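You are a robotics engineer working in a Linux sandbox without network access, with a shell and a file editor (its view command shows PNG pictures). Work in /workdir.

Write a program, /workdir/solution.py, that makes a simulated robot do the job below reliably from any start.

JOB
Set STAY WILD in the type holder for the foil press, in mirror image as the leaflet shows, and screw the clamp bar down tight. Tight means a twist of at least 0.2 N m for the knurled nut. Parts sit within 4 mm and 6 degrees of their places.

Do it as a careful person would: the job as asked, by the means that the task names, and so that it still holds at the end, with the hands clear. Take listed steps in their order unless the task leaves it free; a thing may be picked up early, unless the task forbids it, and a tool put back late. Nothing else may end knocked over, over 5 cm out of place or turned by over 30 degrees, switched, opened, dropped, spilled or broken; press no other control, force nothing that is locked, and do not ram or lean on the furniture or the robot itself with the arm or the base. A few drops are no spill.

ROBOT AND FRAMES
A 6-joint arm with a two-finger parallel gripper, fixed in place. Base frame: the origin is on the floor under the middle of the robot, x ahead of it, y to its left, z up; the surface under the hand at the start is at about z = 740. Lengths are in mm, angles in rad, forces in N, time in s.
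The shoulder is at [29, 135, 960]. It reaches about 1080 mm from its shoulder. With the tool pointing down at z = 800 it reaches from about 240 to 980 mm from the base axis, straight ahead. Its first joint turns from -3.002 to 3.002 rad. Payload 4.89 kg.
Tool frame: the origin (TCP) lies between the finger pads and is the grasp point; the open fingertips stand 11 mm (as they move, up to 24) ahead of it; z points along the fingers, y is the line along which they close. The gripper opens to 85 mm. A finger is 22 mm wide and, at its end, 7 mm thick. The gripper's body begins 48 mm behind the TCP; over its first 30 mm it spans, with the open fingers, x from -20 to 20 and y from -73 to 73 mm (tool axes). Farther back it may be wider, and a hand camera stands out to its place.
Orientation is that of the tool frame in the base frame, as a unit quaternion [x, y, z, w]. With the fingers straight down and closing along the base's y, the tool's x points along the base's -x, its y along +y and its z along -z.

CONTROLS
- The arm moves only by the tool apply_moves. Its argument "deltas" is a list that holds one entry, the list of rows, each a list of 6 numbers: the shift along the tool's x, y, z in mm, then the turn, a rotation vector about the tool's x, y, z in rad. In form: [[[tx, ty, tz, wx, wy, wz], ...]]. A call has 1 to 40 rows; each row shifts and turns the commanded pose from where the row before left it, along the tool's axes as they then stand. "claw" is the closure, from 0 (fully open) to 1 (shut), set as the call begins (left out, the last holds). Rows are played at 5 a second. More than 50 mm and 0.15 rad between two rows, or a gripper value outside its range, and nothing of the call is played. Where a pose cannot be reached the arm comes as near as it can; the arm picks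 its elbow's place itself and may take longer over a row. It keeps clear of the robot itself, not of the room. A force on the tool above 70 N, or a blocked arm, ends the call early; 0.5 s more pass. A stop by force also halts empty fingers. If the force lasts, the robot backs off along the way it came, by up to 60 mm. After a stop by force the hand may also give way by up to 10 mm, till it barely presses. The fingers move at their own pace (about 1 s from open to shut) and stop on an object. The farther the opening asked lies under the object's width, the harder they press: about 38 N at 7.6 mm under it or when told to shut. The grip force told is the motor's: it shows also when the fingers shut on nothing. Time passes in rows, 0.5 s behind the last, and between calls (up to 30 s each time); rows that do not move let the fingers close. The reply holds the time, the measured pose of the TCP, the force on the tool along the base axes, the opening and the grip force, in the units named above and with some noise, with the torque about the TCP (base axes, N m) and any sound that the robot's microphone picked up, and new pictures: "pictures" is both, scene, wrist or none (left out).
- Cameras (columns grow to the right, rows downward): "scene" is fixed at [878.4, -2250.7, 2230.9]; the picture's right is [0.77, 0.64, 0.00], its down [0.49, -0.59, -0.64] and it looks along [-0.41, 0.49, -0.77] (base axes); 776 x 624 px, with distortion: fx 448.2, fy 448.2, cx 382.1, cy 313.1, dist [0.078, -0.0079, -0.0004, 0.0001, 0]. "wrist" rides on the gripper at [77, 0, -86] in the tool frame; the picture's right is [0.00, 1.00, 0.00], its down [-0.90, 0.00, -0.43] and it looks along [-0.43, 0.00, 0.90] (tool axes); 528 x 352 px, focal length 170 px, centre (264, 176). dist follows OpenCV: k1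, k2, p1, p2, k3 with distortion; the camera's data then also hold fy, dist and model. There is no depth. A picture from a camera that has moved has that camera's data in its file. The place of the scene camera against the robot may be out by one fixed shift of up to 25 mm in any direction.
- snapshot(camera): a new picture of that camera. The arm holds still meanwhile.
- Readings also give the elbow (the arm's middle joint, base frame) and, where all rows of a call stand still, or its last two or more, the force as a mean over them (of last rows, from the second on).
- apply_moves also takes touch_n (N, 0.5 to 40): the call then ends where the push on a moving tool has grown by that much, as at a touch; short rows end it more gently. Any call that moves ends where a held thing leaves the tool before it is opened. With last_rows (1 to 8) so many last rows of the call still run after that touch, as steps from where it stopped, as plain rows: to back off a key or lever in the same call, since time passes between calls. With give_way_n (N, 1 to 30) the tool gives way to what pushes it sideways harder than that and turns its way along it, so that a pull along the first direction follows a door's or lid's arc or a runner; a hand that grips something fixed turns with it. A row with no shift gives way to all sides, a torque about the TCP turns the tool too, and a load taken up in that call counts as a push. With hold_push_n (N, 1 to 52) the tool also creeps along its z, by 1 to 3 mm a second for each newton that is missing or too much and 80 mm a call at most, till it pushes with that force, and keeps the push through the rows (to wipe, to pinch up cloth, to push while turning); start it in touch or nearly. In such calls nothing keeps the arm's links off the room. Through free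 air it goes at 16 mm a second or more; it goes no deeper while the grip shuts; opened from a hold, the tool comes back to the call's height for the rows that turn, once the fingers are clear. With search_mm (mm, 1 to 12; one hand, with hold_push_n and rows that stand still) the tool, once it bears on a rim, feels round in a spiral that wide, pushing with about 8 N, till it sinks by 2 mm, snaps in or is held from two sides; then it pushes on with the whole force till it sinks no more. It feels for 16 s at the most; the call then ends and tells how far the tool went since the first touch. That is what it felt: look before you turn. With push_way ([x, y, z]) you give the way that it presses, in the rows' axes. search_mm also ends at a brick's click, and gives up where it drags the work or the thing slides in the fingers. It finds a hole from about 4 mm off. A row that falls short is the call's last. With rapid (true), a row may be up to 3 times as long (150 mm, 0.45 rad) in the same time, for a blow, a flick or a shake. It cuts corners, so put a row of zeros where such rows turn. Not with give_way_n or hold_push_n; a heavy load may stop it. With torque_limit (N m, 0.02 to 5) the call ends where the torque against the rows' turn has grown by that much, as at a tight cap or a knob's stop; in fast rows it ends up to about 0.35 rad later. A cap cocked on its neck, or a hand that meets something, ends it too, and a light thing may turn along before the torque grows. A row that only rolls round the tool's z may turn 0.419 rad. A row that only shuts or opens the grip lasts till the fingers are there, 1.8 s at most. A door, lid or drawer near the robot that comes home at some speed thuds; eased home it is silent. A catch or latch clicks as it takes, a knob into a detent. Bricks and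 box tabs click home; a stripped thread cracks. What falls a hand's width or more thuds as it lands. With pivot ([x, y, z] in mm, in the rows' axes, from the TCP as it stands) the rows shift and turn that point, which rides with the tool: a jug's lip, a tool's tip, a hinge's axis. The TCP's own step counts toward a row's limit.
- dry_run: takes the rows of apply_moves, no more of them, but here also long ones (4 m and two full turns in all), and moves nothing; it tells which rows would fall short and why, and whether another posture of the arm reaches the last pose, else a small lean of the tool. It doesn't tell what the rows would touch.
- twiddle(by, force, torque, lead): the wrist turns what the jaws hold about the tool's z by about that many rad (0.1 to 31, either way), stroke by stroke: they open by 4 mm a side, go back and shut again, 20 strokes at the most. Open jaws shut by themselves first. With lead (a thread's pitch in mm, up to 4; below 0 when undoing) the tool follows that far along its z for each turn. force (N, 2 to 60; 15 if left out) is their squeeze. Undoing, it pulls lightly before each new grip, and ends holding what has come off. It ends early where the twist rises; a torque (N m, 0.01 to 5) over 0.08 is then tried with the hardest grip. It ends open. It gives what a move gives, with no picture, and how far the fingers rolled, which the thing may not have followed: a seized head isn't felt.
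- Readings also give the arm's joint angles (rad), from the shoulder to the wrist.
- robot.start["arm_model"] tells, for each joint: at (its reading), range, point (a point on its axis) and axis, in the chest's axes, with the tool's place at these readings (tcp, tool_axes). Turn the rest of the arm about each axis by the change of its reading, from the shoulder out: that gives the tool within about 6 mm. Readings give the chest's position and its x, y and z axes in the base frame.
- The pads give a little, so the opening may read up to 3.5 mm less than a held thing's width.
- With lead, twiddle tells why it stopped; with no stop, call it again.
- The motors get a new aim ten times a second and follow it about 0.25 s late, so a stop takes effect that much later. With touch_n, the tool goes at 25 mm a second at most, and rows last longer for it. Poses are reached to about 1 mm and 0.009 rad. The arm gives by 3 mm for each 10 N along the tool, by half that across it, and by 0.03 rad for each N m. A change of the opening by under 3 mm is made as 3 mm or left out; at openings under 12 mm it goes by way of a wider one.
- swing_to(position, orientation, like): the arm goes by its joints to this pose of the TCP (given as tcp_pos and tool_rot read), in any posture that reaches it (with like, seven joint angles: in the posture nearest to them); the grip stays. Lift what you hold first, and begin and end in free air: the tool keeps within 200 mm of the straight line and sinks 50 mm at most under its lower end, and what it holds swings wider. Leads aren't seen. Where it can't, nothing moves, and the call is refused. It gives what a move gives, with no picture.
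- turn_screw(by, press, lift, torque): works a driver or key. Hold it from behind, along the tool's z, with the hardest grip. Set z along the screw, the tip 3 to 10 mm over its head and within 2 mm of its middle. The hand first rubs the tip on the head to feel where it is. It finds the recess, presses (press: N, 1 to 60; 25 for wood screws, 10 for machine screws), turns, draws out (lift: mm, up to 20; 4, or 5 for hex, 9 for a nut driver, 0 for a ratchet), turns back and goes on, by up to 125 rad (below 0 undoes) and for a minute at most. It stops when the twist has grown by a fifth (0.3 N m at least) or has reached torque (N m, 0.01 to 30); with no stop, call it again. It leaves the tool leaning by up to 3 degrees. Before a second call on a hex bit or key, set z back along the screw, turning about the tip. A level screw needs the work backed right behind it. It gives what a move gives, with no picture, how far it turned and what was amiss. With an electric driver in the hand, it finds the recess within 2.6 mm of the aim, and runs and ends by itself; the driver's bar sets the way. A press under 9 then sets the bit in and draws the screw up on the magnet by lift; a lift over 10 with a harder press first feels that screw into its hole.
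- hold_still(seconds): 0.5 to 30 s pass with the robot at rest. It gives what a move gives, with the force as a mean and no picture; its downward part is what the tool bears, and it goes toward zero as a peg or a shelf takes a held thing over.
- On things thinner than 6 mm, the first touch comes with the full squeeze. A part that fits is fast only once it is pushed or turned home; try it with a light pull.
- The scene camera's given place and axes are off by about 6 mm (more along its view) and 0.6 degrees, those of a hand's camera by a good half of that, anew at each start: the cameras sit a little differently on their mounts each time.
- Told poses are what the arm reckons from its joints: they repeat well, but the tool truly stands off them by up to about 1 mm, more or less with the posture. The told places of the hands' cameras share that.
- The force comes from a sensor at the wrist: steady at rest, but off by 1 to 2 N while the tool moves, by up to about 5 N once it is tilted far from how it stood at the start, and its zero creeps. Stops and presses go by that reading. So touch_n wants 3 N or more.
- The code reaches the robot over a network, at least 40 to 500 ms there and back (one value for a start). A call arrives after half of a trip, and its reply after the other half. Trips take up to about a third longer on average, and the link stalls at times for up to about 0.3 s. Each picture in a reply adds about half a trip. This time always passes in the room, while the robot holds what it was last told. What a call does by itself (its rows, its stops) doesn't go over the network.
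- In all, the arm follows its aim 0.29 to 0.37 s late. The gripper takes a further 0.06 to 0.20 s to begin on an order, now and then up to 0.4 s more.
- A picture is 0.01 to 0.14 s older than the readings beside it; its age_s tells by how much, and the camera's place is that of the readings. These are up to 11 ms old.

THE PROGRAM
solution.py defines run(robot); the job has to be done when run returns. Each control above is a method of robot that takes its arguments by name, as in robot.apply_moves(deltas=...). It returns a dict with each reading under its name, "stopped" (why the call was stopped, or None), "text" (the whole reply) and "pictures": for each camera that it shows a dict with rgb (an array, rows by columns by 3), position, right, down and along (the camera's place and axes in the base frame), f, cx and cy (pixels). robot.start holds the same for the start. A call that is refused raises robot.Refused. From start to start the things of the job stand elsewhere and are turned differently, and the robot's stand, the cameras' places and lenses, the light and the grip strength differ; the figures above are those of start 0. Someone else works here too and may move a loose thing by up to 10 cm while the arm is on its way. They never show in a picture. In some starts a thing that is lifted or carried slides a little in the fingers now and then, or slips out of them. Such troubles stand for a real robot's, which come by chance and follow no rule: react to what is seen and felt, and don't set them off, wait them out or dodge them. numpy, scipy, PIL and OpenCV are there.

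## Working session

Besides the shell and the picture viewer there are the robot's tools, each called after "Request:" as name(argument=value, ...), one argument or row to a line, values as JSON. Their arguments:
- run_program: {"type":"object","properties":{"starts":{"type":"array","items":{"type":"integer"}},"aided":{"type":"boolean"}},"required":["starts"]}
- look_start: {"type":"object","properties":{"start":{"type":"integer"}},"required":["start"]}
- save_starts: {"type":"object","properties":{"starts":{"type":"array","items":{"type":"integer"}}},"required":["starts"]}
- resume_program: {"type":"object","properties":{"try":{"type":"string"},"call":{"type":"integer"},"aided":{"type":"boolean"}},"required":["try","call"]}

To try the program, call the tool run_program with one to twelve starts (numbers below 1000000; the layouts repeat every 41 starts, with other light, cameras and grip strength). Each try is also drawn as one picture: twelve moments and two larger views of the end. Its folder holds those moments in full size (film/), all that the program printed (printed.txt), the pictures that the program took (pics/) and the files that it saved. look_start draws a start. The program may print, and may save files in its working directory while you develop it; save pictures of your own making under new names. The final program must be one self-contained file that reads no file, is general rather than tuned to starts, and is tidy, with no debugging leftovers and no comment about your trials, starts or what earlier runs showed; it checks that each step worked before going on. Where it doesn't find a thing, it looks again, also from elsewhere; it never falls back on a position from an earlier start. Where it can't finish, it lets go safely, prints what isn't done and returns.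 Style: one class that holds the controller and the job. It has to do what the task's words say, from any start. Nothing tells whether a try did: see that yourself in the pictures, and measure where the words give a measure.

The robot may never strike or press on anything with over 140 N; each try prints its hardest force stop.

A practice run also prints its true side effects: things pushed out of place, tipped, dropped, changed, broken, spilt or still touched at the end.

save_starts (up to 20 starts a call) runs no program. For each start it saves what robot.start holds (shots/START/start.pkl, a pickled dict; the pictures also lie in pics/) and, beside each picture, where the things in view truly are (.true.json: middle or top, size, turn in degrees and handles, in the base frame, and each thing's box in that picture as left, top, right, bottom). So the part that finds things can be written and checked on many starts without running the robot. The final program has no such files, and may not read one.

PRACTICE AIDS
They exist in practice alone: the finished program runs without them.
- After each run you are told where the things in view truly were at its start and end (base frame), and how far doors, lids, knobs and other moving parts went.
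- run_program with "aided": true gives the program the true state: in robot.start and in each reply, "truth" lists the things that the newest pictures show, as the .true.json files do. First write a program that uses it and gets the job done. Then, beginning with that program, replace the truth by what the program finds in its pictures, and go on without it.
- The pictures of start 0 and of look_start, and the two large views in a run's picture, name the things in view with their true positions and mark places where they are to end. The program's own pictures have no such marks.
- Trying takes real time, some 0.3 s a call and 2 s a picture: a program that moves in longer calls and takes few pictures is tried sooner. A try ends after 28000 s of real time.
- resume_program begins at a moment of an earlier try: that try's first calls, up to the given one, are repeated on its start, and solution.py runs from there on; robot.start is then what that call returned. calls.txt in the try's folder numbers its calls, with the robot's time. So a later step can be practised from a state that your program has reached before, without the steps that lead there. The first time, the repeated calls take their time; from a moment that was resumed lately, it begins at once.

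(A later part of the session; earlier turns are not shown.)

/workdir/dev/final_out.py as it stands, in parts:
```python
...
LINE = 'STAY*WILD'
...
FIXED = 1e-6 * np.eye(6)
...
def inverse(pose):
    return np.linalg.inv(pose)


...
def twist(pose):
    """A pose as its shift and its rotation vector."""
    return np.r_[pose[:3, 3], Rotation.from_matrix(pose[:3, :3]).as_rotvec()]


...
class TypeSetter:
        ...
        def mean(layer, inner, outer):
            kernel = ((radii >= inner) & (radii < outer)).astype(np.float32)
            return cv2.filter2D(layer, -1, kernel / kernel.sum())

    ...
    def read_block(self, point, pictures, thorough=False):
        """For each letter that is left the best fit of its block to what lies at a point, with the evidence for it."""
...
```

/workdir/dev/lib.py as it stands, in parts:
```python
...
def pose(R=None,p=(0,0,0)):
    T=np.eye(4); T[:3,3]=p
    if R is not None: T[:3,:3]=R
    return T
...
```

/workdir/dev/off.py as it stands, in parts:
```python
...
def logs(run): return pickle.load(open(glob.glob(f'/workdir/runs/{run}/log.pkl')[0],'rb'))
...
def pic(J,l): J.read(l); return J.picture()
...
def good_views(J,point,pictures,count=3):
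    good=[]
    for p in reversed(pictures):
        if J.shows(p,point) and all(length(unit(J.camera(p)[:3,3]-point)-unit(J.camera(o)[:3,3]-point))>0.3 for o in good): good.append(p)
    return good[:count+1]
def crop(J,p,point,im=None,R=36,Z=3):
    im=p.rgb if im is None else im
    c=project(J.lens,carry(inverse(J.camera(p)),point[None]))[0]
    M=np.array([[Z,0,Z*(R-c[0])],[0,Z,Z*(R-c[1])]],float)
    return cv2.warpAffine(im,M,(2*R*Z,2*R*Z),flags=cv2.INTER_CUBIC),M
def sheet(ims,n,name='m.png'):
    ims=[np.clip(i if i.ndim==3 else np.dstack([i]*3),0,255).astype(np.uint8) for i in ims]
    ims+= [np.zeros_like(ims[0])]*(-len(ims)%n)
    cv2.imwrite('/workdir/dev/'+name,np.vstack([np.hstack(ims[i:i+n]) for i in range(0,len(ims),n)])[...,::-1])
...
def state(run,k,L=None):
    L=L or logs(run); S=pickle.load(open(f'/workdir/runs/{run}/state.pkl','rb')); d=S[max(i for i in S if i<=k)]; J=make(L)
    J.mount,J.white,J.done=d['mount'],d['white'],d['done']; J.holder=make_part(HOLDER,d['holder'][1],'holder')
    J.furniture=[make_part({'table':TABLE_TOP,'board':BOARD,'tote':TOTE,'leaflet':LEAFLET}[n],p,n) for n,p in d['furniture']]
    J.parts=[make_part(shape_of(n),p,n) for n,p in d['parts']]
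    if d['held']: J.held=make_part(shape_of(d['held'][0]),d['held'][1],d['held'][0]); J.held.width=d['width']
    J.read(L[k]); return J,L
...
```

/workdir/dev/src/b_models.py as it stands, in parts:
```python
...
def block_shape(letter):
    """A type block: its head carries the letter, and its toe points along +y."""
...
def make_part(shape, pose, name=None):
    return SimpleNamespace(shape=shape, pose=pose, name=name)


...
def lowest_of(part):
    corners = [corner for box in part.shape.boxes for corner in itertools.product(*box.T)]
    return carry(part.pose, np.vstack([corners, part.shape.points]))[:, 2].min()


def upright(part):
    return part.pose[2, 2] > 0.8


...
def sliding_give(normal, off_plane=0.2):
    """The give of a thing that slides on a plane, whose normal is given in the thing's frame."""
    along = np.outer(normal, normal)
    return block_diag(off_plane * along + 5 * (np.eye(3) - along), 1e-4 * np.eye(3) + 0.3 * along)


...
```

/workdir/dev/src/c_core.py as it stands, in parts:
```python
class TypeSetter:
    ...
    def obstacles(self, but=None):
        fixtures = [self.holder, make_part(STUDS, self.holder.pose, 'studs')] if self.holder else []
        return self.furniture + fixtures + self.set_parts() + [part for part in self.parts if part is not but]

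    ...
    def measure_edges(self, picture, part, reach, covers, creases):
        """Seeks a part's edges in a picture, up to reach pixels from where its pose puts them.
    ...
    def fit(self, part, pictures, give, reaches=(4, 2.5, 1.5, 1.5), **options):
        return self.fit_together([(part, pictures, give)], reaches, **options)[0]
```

```bash
cd /workdir/dev; cat > t58.py <<'EOF'
import glob,re,numpy as np
U=[];Ly=[]
for f in sorted(glob.glob('/workdir/runs/01[678]_*/out.txt')):
    for l in open(f):
        if l.split()[2]=='block':
            m=re.findall(r'(\S):(-?\d+)/(\d+)',l)
            if not m: continue
            e=[int(x[1]) for x in m]+[-50]
            (U if int(m[0][2])<35 else Ly).append((e[0],e[0]-e[1],f[14:26],l.strip()[:110]))
print(len(U),len(Ly))
print(np.percentile([u[0] for u in U],[0,1,5,50]),np.percentile([u[1] for u in U],[0,1,5,50]))
for u in sorted(U,key=lambda u:u[1])[:14]: print(u)
EOF
python t58.py; cat > t59.py <<'EOF'
from off import *
R=[]
for run in sorted(glob.glob('/workdir/runs/017_*')+glob.glob('/workdir/runs/014_start20')):
    run=run.split('/')[-1]; L=logs(run); last=None
    for l in open(f'/workdir/runs/{run}/out.txt'):
        w=l.split()
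        if w[2]=='confirm' and w[3] in LINE and last!='confirm':
            k=int(w[0]); J,_=state(run,k+1,L); p=pic(J,L[k]); part=[q for q in J.parts if q.name==w[3]]
            if part and upright(part[0]) and float(w[4])>0.3:
                part=part[0]; S={}
                for c in LINE:
                    f=J.fit(make_part(block_shape(c),part.pose,c),[p],sliding_give(part.pose[2,:3]),(3,2,1.5),covers=J.obstacles(part)); S[c]=(f.mark_support,f.support)
                o=max((c for c in LINE if c!=part.name),key=lambda c:S[c][0])
                R.append((S[part.name][0]-S[o][0],run,part.name,np.round(S[part.name],2),o,np.round(S[o],2)))
        last=w[2]
print(len(R),np.percentile([r[0] for r in R],[0,1,5,50]))
for r in sorted(R,key=lambda r:r[0])[:8]: print(r)
print(np.percentile([r[5][1] for r in R],[50,90,100]),np.percentile([r[5][0] for r in R],[50,90,100]),np.percentile([r[3][0] for r in R],[0,5,50]))
EOF
python t59.py
```

```text
302 76
[-9.    4.07 29.   44.  ] [ 2.  10.  16.  36.5]
(-8, 2, '017_start25/', '38  121.0 block 5 [374.71 518.55 760.  ] D:-8/18 S:-10/18 T:-11/18')
(4, 2, '018_start43/', '110  358.0 block 3 [672.5  505.35 764.48] *:4/0 Y:2/180 I:2/90')
(-8, 3, '017_start26/', '43  165.6 block 5 [285.71 782.05 760.  ] S:-8/0 T:-11/90 D:-11/90')
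(21, 10, '016_start1/o', '42  142.5 block 3 [441.7  844.62 752.  ] S:21/0 L:11/0 I:3/0')
(32, 10, '017_start24/', '41  156.5 block 3 [353.22 606.38 760.  ] D:32/22 L:22/20 S:19/21')
(11, 11, '017_start26/', '41  145.1 block 3 [285.71 782.05 760.  ] S:11/0 L:0/0 T:-13/0')
(31, 11, '018_start57/', '38  132.8 block 3 [394.96 708.99 752.  ] S:31/27 L:20/26 I:3/27')
(11, 11, '018_start61/', '38  126.2 block 3 [288.08 711.69 760.  ] *:11/0 A:0/0 Y:-3/0')
(20, 11, '018_start61/', '39  152.2 block 3 [270.99 632.1  760.  ] D:20/0 L:9/0 S:7/0')
(30, 12, '016_start7/o', '42  127.1 block 3 [306.78 611.7  752.  ] Y:30/17 T:18/17 D:7/99')
(34, 12, '018_start57/', '40  152.2 block 3 [225.95 585.   752.  ] D:34/16 T:22/17 L:18/21')
(16, 15, '018_start61/', '39  152.2 block 5 [288.08 711.69 760.  ] *:16/0 A:1/0 D:-2/180')
(31, 16, '017_start22/', '38  130.7 block 3 [510.41 772.13 752.  ] S:31/0 L:15/0 I:8/0')
(31, 16, '017_start64/', '40  130.4 block 3 [340.14 931.2  752.  ] S:31/0 L:15/0 I:6/22')
137 [0.02 0.05 0.1  0.29]
(np.float64(0.023958608071487975), '017_start29', 'I', array([0.68, 0.81]), 'T', array([0.66, 0.54]))
(np.float64(0.03640223181969071), '017_start44', 'I', array([0.68, 0.8 ]), 'T', array([0.64, 0.46]))
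(np.float64(0.06935806547237533), '017_start24', 'I', array([0.69, 0.79]), 'T', array([0.62, 0.51]))
(np.float64(0.08336400155396118), '017_start49', 'D', array([0.77, 0.77]), 'L', array([0.69, 0.63]))
(np.float64(0.08932091913601314), '017_start22', 'D', array([0.64, 0.71]), 'L', array([0.55, 0.63]))
(np.float64(0.0926686309221133), '017_start44', 'T', array([0.7 , 0.82]), 'I', array([0.6 , 0.59]))
(np.float64(0.09292648330399378), '017_start49', 'I', array([0.62, 0.75]), 'T', array([0.53, 0.41]))
(np.float64(0.09588882793610443), '017_start28', 'I', array([0.72, 0.77]), 'T', array([0.63, 0.45]))
[0.51 0.64 0.75] [0.45 0.58 0.71] [0.44 0.61 0.72]
```

```bash
cd /workdir/dev; for r in 017_start25 017_start26 018_start61; do grep -E " block | stock | recal" ../runs/$r/out.txt | cut -c1-210 | head -16; echo; done; cat > t60.py <<'EOF'
from off import *
ims=[]
for run,k,pt in (('017_start25',38,(374.71,518.55,760.)),('017_start26',43,(285.71,782.05,760.)),('018_start61',39,(288.08,711.69,760.))):
    L=logs(run); J,_=state(run,k+1,L); pt=np.array(pt)
    P=[pic(J,L[i]) for i in range(22,k+1) if L[i].get('pictures')]
    V=good_views(J,pt,P,5); print(len(V))
    row=[crop(J,p,pt,R=45,Z=3)[0] for p in V[:6]]; ims+=row+[0*row[0]]*(6-len(row))
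sheet(ims,6)
EOF
python t60.py
```

```text
  38  121.0 recal 9 [552.78 429.79 739.6 ] 0.84 [-0.25  0.57  4.78 -0.12  0.79  0.56]
  38  121.0 block 3 [263.64 697.67 760.  ] *:49/0 A:6/0 Y:4/0
  38  121.0 block 3 [475.77 752.62 752.  ] L:33/0 I:2/0
  38  121.0 block 3 [374.71 518.55 760.  ]
  38  121.0 block 5 [374.71 518.55 760.  ] D:-8/18 S:-10/18 T:-11/18
  38  121.0 block 3 [413.52 547.08 760.  ] Y:51/0 T:16/0 D:13/0
  38  121.0 block 3 [502.88 651.54 760.  ] S:46/0 L:19/0 D:6/0
  38  121.0 block 3 [469.29 595.72 760.  ] W:72/0 *:6/0 A:-0/0
  38  121.0 block 3 [707.67 267.56 760.  ] A:53/0 Y:13/0 D:7/0
  38  121.0 block 3 [751.05 217.82 760.  ] I:47/0
  38  121.0 block 3 [762.07 171.7  760.  ] T:50/0 S:12/0 L:9/10
  47  183.6 stock *[259 707 759]/0 L[480 761 750]/0 Y[418 552 758]/0 S[511 654 758]/0 W[470 605 759]/0 A[706 267 758]/0 I[752 214 758]/0 T[765 172 758]/0 nut[798 297 760]/0 nut[854 123 759]/0 bar[865 284 760]/0
  99  314.1 block 3 [268.9  667.33 758.69] *:53/0 D:-17/0
 155  468.5 block 3 [394.46 435.02 752.  ] D:53/0
 155  468.5 stock nut[798 297 760]/0 nut[854 123 759]/0 bar[865 284 760]/0 D[398 446 750]/0

  41  145.1 recal 9 [480.26 460.99 739.24] 0.85 [ 3.57 -2.62  1.82  0.36  0.65 -0.17]
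  41  145.1 block 3 [724.38 176.65 760.  ] T:45/0 S:12/0 I:8/0
  41  145.1 block 3 [622.08 245.52 760.  ] I:39/0
  41  145.1 block 3 [579.34 281.76 760.  ] A:47/0 Y:9/0 D:4/0
  41  145.1 block 3 [426.32 680.98 752.  ] L:35/0 I:2/10
  41  145.1 block 3 [373.09 607.72 760.  ] Y:43/0 T:20/0 D:8/0
  41  145.1 block 3 [285.71 782.05 760.  ] S:11/0 L:0/0 T:-13/0
  43  165.6 block 5 [285.71 782.05 760.  ] S:-8/0 T:-11/90 D:-11/90
  43  165.6 block 3 [228.47 612.33 760.  ] D:42/0 L:24/0 T:14/0
  43  165.6 block 3 [181.17 777.2  760.  ] W:68/15 A:9/22 *:3/21
  43  165.6 block 3 [120.39 683.77 752.  ] *:29/23 A:4/14 Y:2/10
  47  209.8 stock T[723 174 757]/0 I[619 241 758]/0 A[573 280 758]/0 L[432 682 749]/0 Y[374 610 757]/0 D[217 617 758]/0 W[178 787 756]/15 *[112 689 753]/23 nut[636 314 759]/0 nut[756 208 759]/0 bar[722 327 759]
  63  267.7 block 3 [211.06 744.59 760.  ] S:37/0 L:14/0 D:-2/0
  63  267.7 stock T[723 174 757]/0 I[619 241 758]/0 A[573 280 758]/0 L[432 682 749]/0 Y[374 610 757]/0 D[217 617 758]/0 W[178 787 756]/15 *[112 689 753]/23 nut[636 314 759]/0 nut[756 208 759]/0 bar[722 327 759]
  85  334.4 block 3 [679.06 175.57 757.07] T:47/0 D:4/0 L:4/0
 128  460.1 block 3 [307.98 649.32 757.81] *:35/0 D:-10/0 W:-24/0

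  36  111.2 recal 6 [487.11 510.19 739.41] 0.8 [-1.7   1.86 -2.94  0.23  0.39 -0.51]
  36  111.2 block 3 [158.99 806.75 760.  ] Y:5/90 D:4/90 A:4/90
  38  126.2 block 5 [158.99 806.75 760.  ] Y:35/0 T:19/0 D:11/180
  38  126.2 block 3 [222.55 826.57 760.  ] W:44/0 *:-0/0 A:-5/0
  38  126.2 block 3 [296.55 824.6  760.  ] S:30/0 L:14/0 D:2/0
  38  126.2 block 3 [288.08 711.69 760.  ] *:11/0 A:0/0 Y:-3/0
  39  152.2 block 5 [288.08 711.69 760.  ] *:16/0 A:1/0 D:-2/180
  39  152.2 block 3 [270.99 632.1  760.  ] D:20/0 L:9/0 S:7/0
  39  152.2 block 3 [387.34 777.27 752.  ] I:9/90 L:6/90 S:-7/90
  41  176.5 block 5 [387.34 777.27 752.  ] L:7/90 I:3/90 S:-1/180
  42  197.9 block 3 [583.51 357.34 760.  ]
  44  202.1 block 5 [583.51 357.34 760.  ]
  44  202.1 block 3 [682.43 282.33 760.  ] I:24/0
  44  202.1 block 3 [762.35 293.66 760.  ] T:32/0 S:9/0 L:7/10
  52  248.5 stock Y[158 819 759]/0 W[223 839 758]/0 S[298 837 759]/0 *[294 717 758]/0 D[271 635 758]/0 L[395 788 749]/90 I[688 282 759]/0 T[765 299 758]/0 nut[719 213 760]/0 nut[637 389 760]/0 bar[745 392 760]/
  89  362.6 block 3 [647.64 306.26 760.  ] A:26/0 D:3/0 Y:2/0

5
5
5
```

View /workdir/dev/m.png

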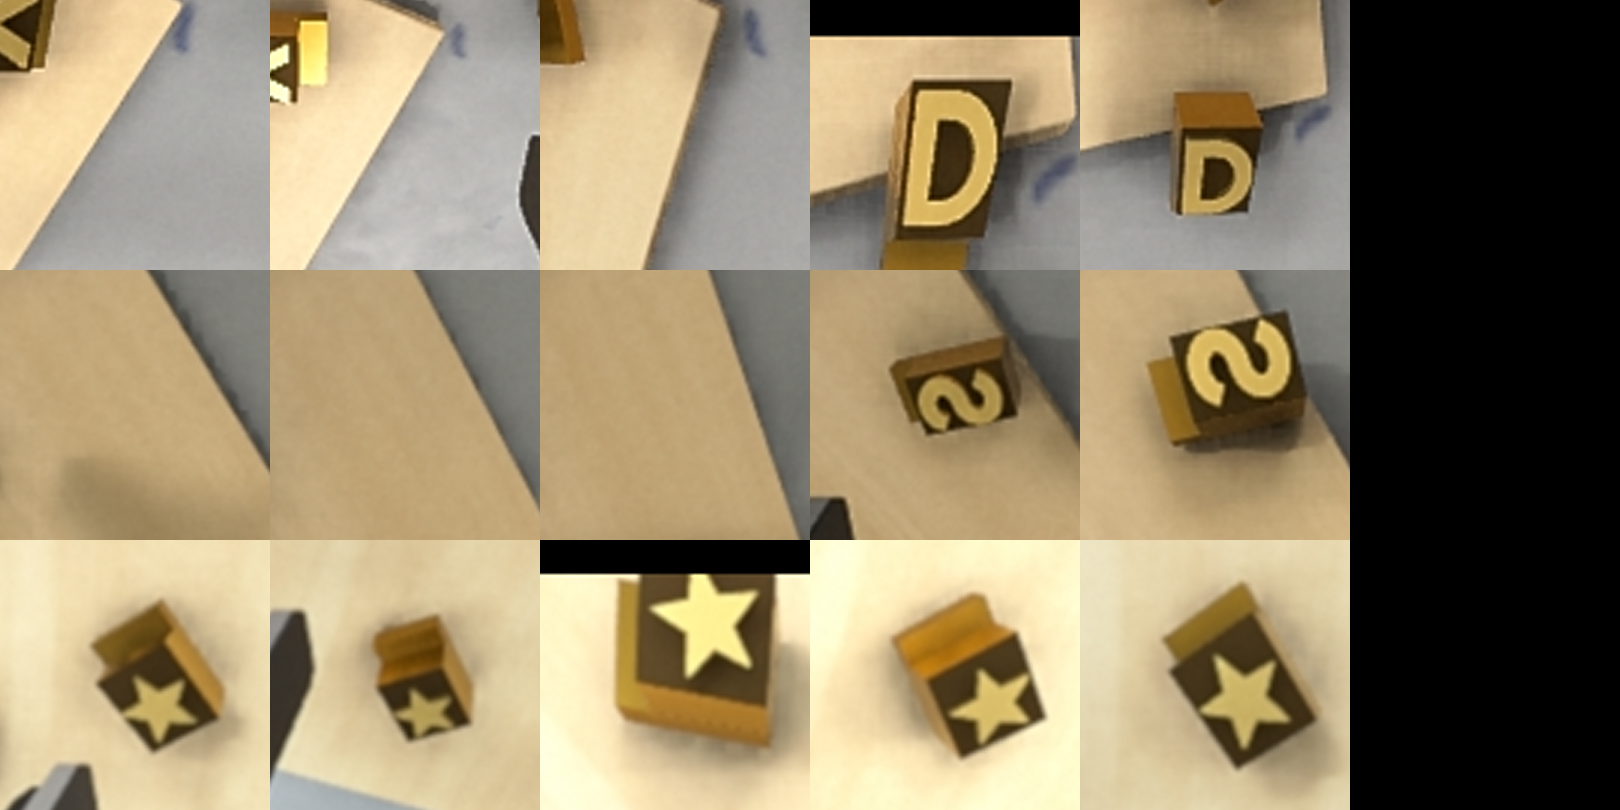

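```bash
cd /workdir/dev; cat > t61.py <<'EOF'
from off import *
K=set()
for run in sorted(glob.glob('/workdir/runs/01[78]_*')):
    L=logs(run.split('/')[-1]); w=L[0]['pictures']['wrist']; K|=set(w); print(run[-7:],round(w['f'],1),w['cx'],w['cy'],w['rgb'].shape[:2],end=' | ')
print(K)
run='018_start61'; L=logs(run); J,_=state(run,40,L); J.done=[]
P=[pic(J,L[i]) for i in range(22,42) if L[i].get('pictures')]
for pt in ((288.08,711.69,760.),(270.99,632.1,760.),(387.34,777.27,752.),(222.55,826.57,760.)):
    pt=np.array(pt); V=good_views(J,pt,P,5)
    R=J.read_block(pt,V); b=max(R.values(),key=lambda f:f.evidence)
    print(b.name,b.evidence,b.support,b.mark_support,b.count,len(V),lowest_of(b),b.pose[2,2])
    for p in V:
        f=J.fit(b,[p],FIXED,(1.5,)); g=J.fit(b,[p],sliding_give(b.pose[2,:3]),(3,2,1.5)); e=J.measure_edges(p,g,1.5,(),False)
        print('   ',round(f.support,2),round(g.support,2),twist(inverse(b.pose)@g.pose)[:3],'w',e[:,1].mean().round(2),'miss',np.abs(e[:,0]).mean().round(2))
print([round(l['pictures']['wrist']['age_s'],2) for l in L[22:42] if l.get('pictures')])
EOF
python t61.py
```

```text
start21 169.7 264.0 176.0 (352, 528) | start22 169.7 264.0 176.0 (352, 528) | start24 169.7 264.0 176.0 (352, 528) | start25 169.7 264.0 176.0 (352, 528) | start26 169.7 264.0 176.0 (352, 528) | start28 169.7 264.0 176.0 (352, 528) | start29 169.7 264.0 176.0 (352, 528) | start44 169.7 264.0 176.0 (352, 528) | start45 169.7 264.0 176.0 (352, 528) | start49 169.7 264.0 176.0 (352, 528) | start59 169.7 264.0 176.0 (352, 528) | start64 169.7 264.0 176.0 (352, 528) | start43 169.7 264.0 176.0 (352, 528) | start46 169.7 264.0 176.0 (352, 528) | start52 169.7 264.0 176.0 (352, 528) | start57 169.7 264.0 176.0 (352, 528) | start61 169.7 264.0 176.0 (352, 528) | start65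 169.7 264.0 176.0 (352, 528) | {'age_s', 'cy', 'f', 'along', 'right', 'rgb', 'cx', 'position', 'down'}
* 14.553683517954559 0.5624467044548254 0.609333498084246 514 6 748.1276367948964 0.9999999999984487
    0.72 0.74 [-0.23  0.1  -0.04] w 0.99 miss 0.44
    0.51 0.51 [-0.58 -0.19 -0.05] w 0.99 miss 0.73
    0.49 0.53 [-0.11 -0.65 -0.03] w 0.9 miss 0.7
    0.47 0.63 [ 0.89 -0.02 -0.02] w 0.89 miss 0.54
    0.53 0.55 [-0.19 -0.4  -0.05] w 0.92 miss 0.66
    0.55 0.56 [-0.03 -0.01 -0.03] w 0.86 miss 0.61
D 23.83036487850191 0.5969852529382893 0.6349444027754821 424 4 748.4522603535227 0.9999999999991559
    0.68 0.71 [-0.21 -0.13 -0.06] w 0.96 miss 0.45
    0.71 0.71 [ 0.04  0.02 -0.03] w 0.93 miss 0.42
    0.48 0.49 [-0.13  0.07 -0.02] w 0.73 miss 0.74
    0.47 0.57 [ 0.54 -0.31 -0.02] w 0.89 miss 0.63
L 3.3715932982190093 0.5133961710067839 0.0 268 5 739.8217774990285 1.2455638251526704e-06
    0.54 0.65 [-0.03 -0.14  0.46] w 0.86 miss 0.48
    0.34 0.39 [-0.03  1.77  0.7 ] w 0.71 miss 0.88
    0.49 0.66 [-0.    0.26 -0.47] w 0.86 miss 0.5
    0.45 0.53 [-0.04  0.64  0.27] w 0.96 miss 0.74
    0.62 0.64 [-0.03  0.96  0.11] w 1.0 miss 0.54
W 44.078612356219296 0.6536623285005225 0.6990869480991071 393 3 748.0222787152059 0.9999999999995675
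    0.66 0.68 [-0.08  0.19 -0.03] w 0.99 miss 0.51
    0.65 0.66 [ 0.15  0.16 -0.02] w 0.96 miss 0.52
    0.61 0.62 [-0.   -0.26  0.01] w 0.84 miss 0.52
[0.05, 0.02, 0.04, 0.04, 0.05, 0.04, 0.03, 0.02, 0.02, 0.04, 0.02, 0.04, 0.04, 0.02, 0.03, 0.05, 0.02, 0.03, 0.05, 0.04]
```

```bash
cd /workdir/dev && ls && wc -l src/* && cat build.sh && ls ../runs | tail -30
```

```text
a.png
b.png
blk19.pkl
build.sh
c.py
cache_012_1.pkl
cache_012_10.pkl
cache_012_11.pkl
cache_012_15.pkl
cache_012_18.pkl
cache_012_2.pkl
cache_012_23.pkl
cache_012_3.pkl
cache_012_4.pkl
cache_012_5.pkl
cache_012_6.pkl
cache_012_9.pkl
cache_parts_1.pkl
cache_parts_10.pkl
cache_parts_11.pkl
cache_parts_15.pkl
cache_parts_18.pkl
cache_parts_2.pkl
cache_parts_23.pkl
cache_parts_3.pkl
cache_parts_4.pkl
cache_parts_5.pkl
cache_parts_6.pkl
cache_parts_9.pkl
d1.py
d2.py
d3.py
d4.py
e1.py
e2.py
e20.py
e21.py
e22.py
e23.py
e24.py
e25.py
e3.py
e4.py
ed.py
final.py
final_out.py
geo.py
hand.py
he19.npy
hold_013_start13.pkl
hold_013_start19.pkl
hold_013_start8.pkl
l0.png
l1.png
l10.png
l11.png
l2.png
l3.png
l4.png
l5.png
l6.png
l7.png
l8.png
l9.png
lib.py
m.png
m0.png
m1.png
m2.png
m_block.py
m_holder.py
main.py
main013.py
main014.py
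main015.py
main016.py
met.py
mkstate.py
ms.png
ms1.txt
ms2.txt
o1.txt
o8.txt
off.py
rep.py
src
src014
t1.py
t10.py
t11.py
t12.py
t13.py
t14.py
t15.py
t16.py
t17.py
t18.py
t19.py
t2.py
t20.py
t21.py
t22.py
t23.py
t24.py
t25.py
t26.py
t27.py
t28.py
t29.py
t3.py
t30.py
t4.py
t40.py
t41.py
t42.py
t43.py
t44.py
t45.py
t46.py
t47.py
t48.py
t49.py
t5.py
t50.py
t51.pkl
t51.py
t52.py
t53.py
t54.py
t55.py
t56.py
t57.py
t58.py
t59.py
t6.py
t60.py
t61.py
t7.py
t8.py
t9.py
tail.py
tumbled.pkl
v.py
  157 src/a_head.py
  303 src/b_models.py
  275 src/c_core.py
  136 src/d_survey.py
  127 src/e_spots.py
  221 src/f_ident.py
  144 src/g_plan.py
  362 src/h_job.py
 1725 total
#!/bin/bash
cd /workdir/dev; cat src/[a-y]_*.py > main.py; cat main.py tail.py $1 > ../solution.py; python -m py_compile ../solution.py
015_start1
015_start11
015_start2
015_start23
015_start5
015_start7
016_start1
016_start12
016_start14
016_start17
016_start19
016_start7
017_start21
017_start22
017_start24
017_start25
017_start26
017_start28
017_start29
017_start44
017_start45
017_start49
017_start59
017_start64
018_start43
018_start46
018_start52
018_start57
018_start61
018_start65
```

```bash
cd /workdir/dev && cat src/a_head.py src/b_models.py
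```

```text
"""Sets STAY WILD in the foil type holder and screws the clamp bar down.

The hand camera maps the table and is calibrated on the holder's red rail. Each part is found by
fitting a model of its edges to pictures, and a small planner picks a grasp that is free both where
the part lies and where it is to go; a part that lies badly is first stood up on a free spot.
Lengths are in mm, angles in rad, and poses are 4 x 4 matrices in the base frame.
"""
import itertools
from contextlib import contextmanager, suppress
from functools import lru_cache
from types import SimpleNamespace

import cv2
import numpy as np
from scipy.linalg import block_diag
from scipy.optimize import linear_sum_assignment, minimize
from scipy.spatial.transform import Rotation

TABLE = 740.0
LINE = 'STAY*WILD'
WIDTH = dict(zip(LINE, (19, 20, 23, 22, 25, 30, 13, 17, 21)))
NUTS = ('first nut', 'second nut')
STEPS = (*LINE, 'bar', *NUTS)
TIGHT = 0.2

# The holder's frame: origin under its middle, red rail towards -y. The line reads from +x to -x.
FLOOR, RAIL_TOP, LEDGE_TOP, STUD_TOP = 13.2, 19.8, 22.0, 43.0
POCKET_END, POCKET_FRONT, POCKET_BACK = 96.6, -22.65, 15.0
STUD_X, STUD_Y = 112.5, 20.2
BLOCK_HEIGHT, BAR_HEIGHT, NUT_HEIGHT, BOARD_HEIGHT = 23.0, 8.0, 21.0, 8.0
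BLOCK_TIPPED, NUT_TIPPED = np.radians(124), np.radians(61)
NUT_TURNS = np.arange(12) * np.pi / 6
LEAFLET_LEAN, TOTE_HEIGHT = np.radians(30), 60.0

FULL_OPENING = 85.0
HOVER = 40.0
MOST_TILT = np.radians(61)
MAP_PIXEL, MAP_SIZE = 2.0, (760, 480)
UP = np.array([0.0, 0.0, 1.0])
HOLES = np.array([(-STUD_X, 0, 0), (STUD_X, 0, 0)])

# A give is a matrix that says how far a fit may move a thing: along its x, y, z and about them.
LOOSE = np.diag([20, 20, 20, 0.5, 0.5, 0.5])
UNROLLED = np.diag([20, 20, 20, 1e-4, 0.5, 0.5])
LEVEL = np.diag([20, 20, 0.01, 1e-4, 1e-4, 0.5])
ON_STUD = np.diag([0.3, 0.3, 5, 1e-4, 1e-4, 1e-4])
FIXED = 1e-6 * np.eye(6)
MOUNT_GIVE = np.diag([5, 5, 5, 0.01, 0.01, 0.01])

# Colour channels, as weights on the logarithms of red, green and blue.
ANY, BRIGHT, RED, BRASS, BLUE = range(5)
CHANNELS = np.array([[0, 0, 0], [0.4, 0.4, 0.2], [1, -1, 0], [0.3, 0.7, -1], [-1, 0, 1]], np.float32)


class Mishap(Exception):
    """A step went wrong and is to be tried again."""


# ---------------------------------------------------------------- geometry

def shift(x=0.0, y=0.0, z=0.0):
    matrix = np.eye(4)
    matrix[:3, 3] = x, y, z
    return matrix


def turn(x=0.0, y=0.0, z=0.0):
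    matrix = np.eye(4)
    matrix[:3, :3] = Rotation.from_rotvec([x, y, z]).as_matrix()
    return matrix


def placed(pose, position):
    """The pose's orientation at another position."""
    return shift(*(position - pose[:3, 3])) @ pose


def swung(pose, pivot, rotation):
    """The pose turned about a point by a rotation vector."""
    return shift(*pivot) @ turn(*rotation) @ shift(*-pivot) @ pose


def inverse(pose):
    return np.linalg.inv(pose)


def carry(pose, points):
    """Points given in the frame of a pose, or of a stack of poses, in the outer frame."""
    return points @ np.swapaxes(pose[..., :3, :3], -1, -2) + pose[..., None, :3, 3]


def twist(pose):
    """A pose as its shift and its rotation vector."""
    return np.r_[pose[:3, 3], Rotation.from_matrix(pose[:3, :3]).as_rotvec()]


def untwist(values):
    return shift(*values[:3]) @ turn(*values[3:])


def apart(one, other):
    """The distance and the angle between two poses."""
    step = twist(inverse(one) @ other)
    return length(step[:3]), length(step[3:])


def length(vectors):
    return np.linalg.norm(vectors, axis=-1)


def unit(vectors):
    return vectors / (length(vectors)[..., None] + 1e-9)


def turn_onto(start, end):
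    """The shortest rotation vector that takes one direction to another."""
    axis = np.cross(start, end)
    return unit(axis) * np.arctan2(length(axis), start @ end)


def heading(angle):
    return np.stack([np.cos(angle), np.sin(angle), np.zeros_like(angle)], -1)


def pointing_down(yaw):
    """A tool that points down, with its camera towards the heading yaw."""
    return turn(z=yaw) @ turn(x=np.pi)


def spread(low, high, spacing):
    """The middles of equal steps that cover a span."""
    count = max(1, round(abs(high - low) / spacing))
    return low + (np.arange(count) + 0.5) / count * (high - low)


def patch(x0, x1, y0, y1, spacing=2.0):
    return np.array(list(itertools.product(spread(x0, x1, spacing), spread(y0, y1, spacing))))


def ring(radius, count, centre=(0, 0), start=0.0, end=2 * np.pi):
    """Points on a circle, or on an ellipse if radius is a pair."""
    return centre + np.multiply(radius, heading(np.linspace(start, end, count, endpoint=False))[:, :2])


def box_distance(points, boxes):
    """How far points are outside the nearest of some boxes; negative inside."""
    excess = np.maximum(boxes[:, 0] - points[..., None, :], points[..., None, :] - boxes[:, 1])
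    return (length(np.maximum(excess, 0)) + np.minimum(excess.max(-1), 0)).min(-1)


def ray_entry(origin, rays, boxes):
    """Where rays enter each box, in lengths of the ray; infinite where they miss it."""
    planes = (boxes - origin) / (rays[:, None, None] + 1e-9)
    entry, leave = planes.min(2).max(-1), planes.max(2).min(-1)
    return np.where((entry < leave) & (leave > 0), entry, np.inf)


# ---------------------------------------------------------------- model of the hand

def tip_ahead(opening):
    """How far the fingertips stand ahead of the TCP."""
    return -33.15 + np.sqrt(57.15 ** 2 - (opening / 2 - 6.2) ** 2)


def pads_at(opening):
    """The point in the tool's frame about which the pads press a thing."""
    return (tip_ahead(opening) - 5) * UP


def hand_prisms(opening):
    """The fingers and the palm in the tool's frame, each as its half width in x and its outline in y, z."""
    y, z, share = opening / 2, tip_ahead(opening), opening / FULL_OPENING
    finger = [(11, [(y, z), (y + 7, z), (y + 7, z - 38), (y, z - 38)]),
              (8, [(y + 7, z - 3), (y + 12, z - 5), (y + 14, z - 38), (y + 7, z - 38)]),
              (14, [(y + 1, z - 38), (y + 22, z - 35), (y + 29, z - 42), (y + 29, z - 50), (y + 1, z - 50)]),
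              (20, [(y + 1, z - 44), (y + 28, z - 46), (63 + 8 * share, -62 - 20 * share), (55, -88), (8, -88),
                    (4, -60)])]
    return ([(half, np.array(outline) * (side, 1)) for half, outline in finger for side in (1, -1)]
            + [(20, np.array([(-25, -47), (25, -47), (42, -85), (-42, -85)]))])


@lru_cache(None)
def hand_balls(opening):
    """The hand, its camera and the wrist as balls (x, y, z, radius)."""
    balls = [(88, 0, -97, 24), (58, 0, -105, 20), (-40, -10, -94, 24), (-40, 10, -94, 24),
             (0, 0, -110, 42), (0, 0, -150, 44), (0, 0, -195, 50), (0, 0, -245, 55)]
    for half, outline in hand_prisms(opening):
        spacing, radius = (5.5, 0) if half < 12 else (13, 3)
        for start, end in zip(outline, np.roll(outline, 1, 0)):
            steps = np.linspace(start, end, int(np.ceil(length(end - start) / spacing)), endpoint=False)
            across = np.linspace(-half, half, round(2 * half / spacing) + 1)
            balls += [(x, y, z, radius) for x in across for y, z in steps]
    return np.array(balls)


def project(lens, points):
    """Pixels of points that are given in the camera's frame."""
    return points[..., :2] / np.maximum(points[..., 2:], 8) * lens.f + lens.centre


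def free_pixels(lens, camera_in_tool, opening):
    """How far each pixel is from the hand and from the picture's border."""
    free = np.zeros(lens.size, np.uint8)
    free[1:-1, 1:-1] = 1
    for half, outline in hand_prisms(opening):
        corners = np.array([(x, y, z) for x in (-half, half) for y, z in outline])
        pixels = project(lens, carry(inverse(camera_in_tool), corners))
        cv2.fillConvexPoly(free, cv2.convexHull(np.round(pixels).astype(np.int32)), 0)
    return cv2.distanceTransform(free, cv2.DIST_L2, 3)


# ---------------------------------------------------------------- models of the things

def glyph_mask(letter, scale=8):
    """A block's raised letter as seen from above; rows run along y, and both axes start at -20 mm."""
    def mirrored(half):
        return half + [(-x, y) for x, y in reversed(half)]

    def pixels(points):
        return np.round((np.asarray(points) + 20) * scale).astype(np.int32)

    def bowl(radii):
        return ring(radii, 25, (2.2, -4.1), np.pi / 2, 1.54 * np.pi).tolist()

    low, high = -15.6, 7.5
    star = [(0, -5.2) + radius * heading(np.pi * (0.5 + k / 5))[:2] for k, radius in enumerate((11.5, 5.1) * 5)]
    outlines = {
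        'T': [mirrored([(2.35, low), (2.35, 2.8), (8.7, 2.8), (8.7, high)])],
        'A': [mirrored([(3.7, -11.5), (5.2, low), (10.3, low), (2.5, high)]), mirrored([(2.1, -6.7), (0, 0.2)])],
        'Y': [mirrored([(2.4, low), (2.4, -6.2), (9.8, high), (4.3, high), (0, -0.9)])],
        '*': [star],
        'W': [mirrored([(0, -1.7), (3.2, low), (8, low), (13.3, high), (8.8, high), (5.6, -6), (2.6, high)])],
        'I': [mirrored([(5.2, low), (5.2, -11), (2.4, -11), (2.4, 2.6), (5.2, 2.6), (5.2, high)])],
        'L': [[(-7.2, low), (7.2, low), (7.2, high), (2.5, high), (2.5, -10.8), (-7.2, -10.8)]],
        'D': [bowl((11.2, 11.6)) + [(9.2, low), (9.2, high)], bowl((6.3, 6.8)) + [(4.7, -10.9), (4.7, 2.7)]],
    }
    mask = np.zeros((40 * scale, 40 * scale), np.uint8)
    if letter in outlines:
        return cv2.fillPoly(mask, [pixels(outline) for outline in outlines[letter]], 1)
    spine = np.vstack([ring((5.7, 4.6), 24, (0, 0.6), 2.6, -np.pi / 2),
                       ring((5.7, 4.6), 24, (0, -8.6), np.pi / 2, 5.85)])
    return cv2.polylines(mask, [pixels(spine)], False, 1, round(4.7 * scale))


def glyph_edges(letter, scale=8):
    """Points on a letter's outline, and the directions that lead into the letter."""
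    mask = glyph_mask(letter, scale)
    contours, _ = cv2.findContours(mask, cv2.RETR_LIST, cv2.CHAIN_APPROX_NONE)
    column, row = np.vstack([contour[::2 * scale, 0] for contour in contours]).T
    rise_y, rise_x = np.gradient(cv2.GaussianBlur(mask.astype(np.float32), (0, 0), scale / 2))
    return np.c_[column, row] / scale - 20, unit(np.c_[rise_x[row, column], rise_y[row, column]])


def circle_edges(radius, count, centre=(0, 0)):
    return ring(radius, count, centre), ring(1, count)


def make_shape(boxes, margin, colour=ANY, coloured=1, spacing=None, marks=(), flanks=(), **more):
    """A rigid thing made of boxes (x0, x1, y0, y1, z0, z1), with sample points on its edges.

    The first `coloured` boxes stand out in the channel `colour`. A mark is an outline on a level face:
    (points, directions in which its channel rises, height, 1 on top or -1 underneath, channel).
    A flank is a ring (radius, height) on a round side, which shows where it is seen edge-on.
    """
    boxes = np.array(boxes, float).reshape(-1, 3, 2).transpose(0, 2, 1)
    rows = []
    for box, axis, i, j in itertools.product(boxes if spacing else (), range(3), range(2), range(2)):
        for value in spread(box[0, axis], box[1, axis], spacing):
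            point = np.roll([value, box[i, (axis + 1) % 3], box[j, (axis + 2) % 3]], axis)
            rows.append([*point, *np.eye(3)[axis], 0, 0, 0, 0, colour])
    for points, rises, height, face, channel in marks:
        rows += [[*p, height, -r[1], r[0], 0, *r, 0, face, channel] for p, r in zip(points, rises)]
    for radius, height in flanks:
        rows += [[*radius * r, height, *UP, *r, 0, 0, ANY] for r in ring(1, 24)]
    rows = np.array(rows).reshape(-1, 11)
    return SimpleNamespace(boxes=boxes, margin=margin, coloured=coloured, points=rows[:, :3], tangents=rows[:, 3:6],
                           rises=rows[:, 6:9], faces=rows[:, 9], channels=rows[:, 10].astype(int), **more)


def facing(shape, eye):
    """Which of a shape's edge points are turned so that they can show to an eye in the shape's frame."""
    sight = unit(eye - shape.points)
    outward = (sight * shape.rises).sum(1)
    from_side = (np.abs(sight[:, 2]) < 0.75) & (shape.channels == ANY)
    marks = (shape.faces * sight[:, 2] > 0.25) | (from_side & (outward > 0))
    return ~shape.rises.any(1) | np.where(shape.faces, marks, from_side & (np.abs(outward) < 0.13))


def grasps_from_above(x, y, tips, width, turns=2, merit=0.0):
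    """Grasps of an upright thing, with the fingertips at some height above its base."""
    return [make_grasp(shift(x, y, tips + tip_ahead(width)) @ pointing_down(yaw), width, merit)
            for yaw in np.arange(turns) * 2 * np.pi / turns]


def make_grasp(tool, width, merit=0.0):
    """A way to hold a thing: the tool's pose in the thing's frame, and the width between the fingers."""
    return SimpleNamespace(tool=tool, width=width, merit=merit)


# A loose thing's shape also has:
#   fitting  the grasps with which it can be put in its place,
#   grips    its pairs of faces: a frame whose y runs from one to the other, their distance, and points (x, z) on them,
#   rests    the ways in which it may be put down, the best first,
#   lies     the ways in which it may be found lying, as rotations,
#   play     how far the fingers may be out of line with the faces that they close on,
#   plain    the share of its edges that a picture must bear out for it to count as seen.

@lru_cache(None)
def block_shape(letter):
    """A type block: its head carries the letter, and its toe points along +y."""
    half = WIDTH[letter] / 2
    grips = [(shift(0, -4, 10), 28, patch(-half, half, -2, 10, 1)),
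             (shift(0, 0, 4), 36, patch(-half, half, -4, 4, 1)),
             (shift(0, -4, 10) @ turn(z=np.pi / 2), 2 * half, patch(-14, 14, -10, 10, 1)),
             (shift(0, -4, 11.5) @ turn(x=np.pi / 2), 23, patch(3 - half, half - 3, -11, 11, 1))]
    on_toe = shift(y=18) @ turn(x=-0.5) @ shift(y=-18)  # from here it sinks upright when it is let go
    rests = [shift(), on_toe, shift(z=half) @ turn(y=np.pi / 2), shift(z=half) @ turn(y=-np.pi / 2)]
    lies = [turn(), turn(y=np.pi / 2), turn(y=-np.pi / 2), turn(x=np.pi / 2), turn(x=np.pi), turn(x=-BLOCK_TIPPED)]
    return make_shape([(-half, half, -18, 10, 0, 20), (-half, half, 10, 18, 0, 8)], 2.0, BRASS, 2, 3.0,
                      [(*glyph_edges(letter), BLOCK_HEIGHT, 1, BRIGHT)], middle=np.array([0, -2, 10.0]),
                      fitting=grasps_from_above(min(0, half - 12.5), -4, 11, 28), grips=grips, rests=rests,
                      lies=lies, play=0.04, plain=0.3)


BAR = make_shape([(-126, 126, -12.5, 12.5, 0, BAR_HEIGHT)], 2.0, BLUE, 1, 5.0,
                 [(*circle_edges(3.5, 12, (x, 0)), BAR_HEIGHT, 1, BLUE) for x in (-STUD_X, STUD_X)],
                 middle=np.array([0, 0, 4.0]), grips=[], rests=[], play=0.24, plain=0.35,
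                 fitting=[grasp for x in (0, -15, 15, -30, 30) for tips in (1.5, 3, 4)
                          for grasp in grasps_from_above(x, 0, tips, 25, merit=-abs(x) / 15 - tips)])
NUT = make_shape([(-x, x, -y, y, 8, 20.8) for x, y in ring(12.3, 5, start=0.22, end=1.64)]
                 + [(-6, 6, -6, 6, 0.2, 8)], 2.5,
                 marks=[(*circle_edges(12.3, 32), NUT_HEIGHT, 1, ANY), (*circle_edges(3.0, 16), NUT_HEIGHT, 1, BRIGHT),
                        (*circle_edges(12.3, 32), 7.8, -1, ANY), (*circle_edges(7.7, 20), 0, -1, ANY),
                        (*circle_edges(3.0, 16), 0, -1, BRIGHT)],
                 flanks=[(12.3, z) for z in spread(8, 21, 2.5)] + [(8, z) for z in spread(0, 8, 2.5)],
                 middle=np.array([0, 0, 12.0]), fitting=grasps_from_above(0, 0, 7.5, 25, 12), play=0.04, plain=0.24,
                 grips=[(shift(z=14.5) @ turn(z=yaw), 25, patch(-4, 4, -6.5, 6.5, 1)) for yaw in NUT_TURNS[:6]]
                 + [(shift(z=10.5) @ turn(x=np.pi / 2), 21, patch(-5, 5, -5, 5, 1))],
                 lies=[turn(y=tilt) for tilt in (0, NUT_TIPPED, np.pi / 2, np.pi)],
                 rests=[shift()] + [shift(z=12.3) @ turn(y=np.pi / 2) @ turn(z=yaw) for yaw in NUT_TURNS])
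HOLDER = make_shape([(-130, 130, -33.2, POCKET_FRONT, FLOOR, RAIL_TOP), (-130, 130, -35, 35, 0, FLOOR),
                     (-130, -POCKET_END, POCKET_FRONT, POCKET_BACK, FLOOR, LEDGE_TOP),
                     (POCKET_END, 130, POCKET_FRONT, POCKET_BACK, FLOOR, LEDGE_TOP),
                     (-130, 130, POCKET_BACK, 35, FLOOR, LEDGE_TOP)], 0.5, RED, 1, 4.0)
STUDS = make_shape([(x - 3, x + 3, STUD_Y - 3, STUD_Y + 3, 0, STUD_TOP) for x in (-STUD_X, STUD_X)], 1.5)
BOARD = make_shape([(-131, 131, -101, 101, 0, BOARD_HEIGHT)], 1.5, BRASS, 1, 12.0)
TOTE = make_shape([(-125, 125, -230, 230, 0, TOTE_HEIGHT), (-100, 100, -205, 205, 0, 115)], 3.0)
LEAFLET = make_shape([(-210, 210, 0, 306, -170, 0)], 6.0)
TABLE_TOP = make_shape([(-3000, 3000, -3000, 3000, -50, 0)], 1.5)
LUMP = make_shape([(-22, 22, -22, 22, 0, 38)], 2.0)


def shape_of(name):
    return NUT if name in ('nut', *NUTS) else BAR if name == 'bar' else block_shape(name)


def make_part(shape, pose, name=None):
    return SimpleNamespace(shape=shape, pose=pose, name=name)


def holders_at(rail):
    """The two ways in which the holder may stand at a pose of its rail."""
    return [make_part(HOLDER, rail @ turn(z=yaw) @ shift(y=-HOLDER.boxes[0, :, 1].mean()), 'holder')
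            for yaw in (0, np.pi)]


def middle_of(part):
    return carry(part.pose, part.shape.middle[None])[0]


def lowest_of(part):
    corners = [corner for box in part.shape.boxes for corner in itertools.product(*box.T)]
    return carry(part.pose, np.vstack([corners, part.shape.points]))[:, 2].min()


def upright(part):
    return part.pose[2, 2] > 0.8


def settling(part):
    """The least rotation that makes a part lie at rest."""
    return min((turn_onto(part.pose[:3, :3] @ lie[2, :3], UP) for lie in part.shape.lies), key=length)


def sliding_give(normal, off_plane=0.2):
    """The give of a thing that slides on a plane, whose normal is given in the thing's frame."""
    along = np.outer(normal, normal)
    return block_diag(off_plane * along + 5 * (np.eye(3) - along), 1e-4 * np.eye(3) + 0.3 * along)


# ---------------------------------------------------------------- pictures and maps

def sample(image, pixels):
    pixels = np.atleast_2d(pixels).astype(np.float32)
    if pixels.ndim == 2:
        return sample(image, pixels[:, None])[:, 0]
    return cv2.remap(image, pixels, None, cv2.INTER_LINEAR)


def channels_of(rgb):
    return np.log(rgb + 6) @ CHANNELS.T


def ramp(values, low, high):
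    return np.clip((values - low) / (high - low), 0, 1)


def edge_strength(rgb):
    logs = np.log(rgb + 10)
    return np.sqrt((cv2.Sobel(logs, -1, 1, 0) ** 2 + cv2.Sobel(logs, -1, 0, 1) ** 2).mean(-1, keepdims=True)) / 8


def peaks(image, floor, distance):
    """The local maxima above a floor as (column, row), strongest first, that keep a distance from each other."""
    rows, columns = np.nonzero((image == cv2.dilate(image, np.ones((5, 5)))) & (image > floor))
    found = []
    for k in np.argsort(-image[rows, columns]):
        peak = np.array([columns[k], rows[k]], float)
        if all(length(peak - other) > distance for other in found):
            found.append(peak)
    return found


def paint_out(layer, pose, half_x, half_y):
    """Clears a rectangle on a map; its pose is given in the map's frame."""
    corners = carry(pose, np.array([(-1, -1, 0), (1, -1, 0), (1, 1, 0), (-1, 1, 0)]) * (half_x, half_y, 0))
    cv2.fillConvexPoly(layer, np.round(corners[:, :2] / MAP_PIXEL).astype(np.int32), 0)


def match_pattern(frame, pattern, half_turn=False):
    """The best level pose of a pattern on a map, and its score.

    frame is the pose of the map's first pixel. The pattern lists (layer, points, weight): the
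    mean of the layer over the points counts with that weight.
    """
    radius = int(max(length(points).max() for _, points, _ in pattern) / MAP_PIXEL / 2) + 2
    layers = {id(layer): cv2.pyrDown(layer) for layer, _, _ in pattern}

    def turned(points, angle):
        return points @ turn(z=angle)[:2, :2].T / MAP_PIXEL

    def loss(values):
        return -sum(weight * sample(layer, values[:2] + turned(points, values[2] / 50)).mean()
                    for layer, points, weight in pattern)

    starts = []
    for angle in np.arange(0, np.pi if half_turn else 2 * np.pi, np.radians(3)):
        kernels = {key: np.zeros((2 * radius + 1,) * 2, np.float32) for key in layers}
        for layer, points, weight in pattern:
            column, row = np.round(turned(points, angle) / 2 + radius).astype(int).T
            np.add.at(kernels[id(layer)], (row, column), weight / len(points))
        scores = sum(cv2.filter2D(layers[key], -1, kernels[key], borderType=cv2.BORDER_CONSTANT) for key in layers)
        _, score, _, (column, row) = cv2.minMaxLoc(scores)
        starts.append((score, 2.0 * column, 2.0 * row, 50 * angle))
    start = np.array(max(starts)[1:])
    best = minimize(loss, start, method='Nelder-Mead',
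                    options=dict(initial_simplex=start + 2 * np.eye(4, 3), xatol=0.1, fatol=1e-3))
    return frame @ shift(*best.x[:2] * MAP_PIXEL) @ turn(z=best.x[2] / 50), -best.fun
```

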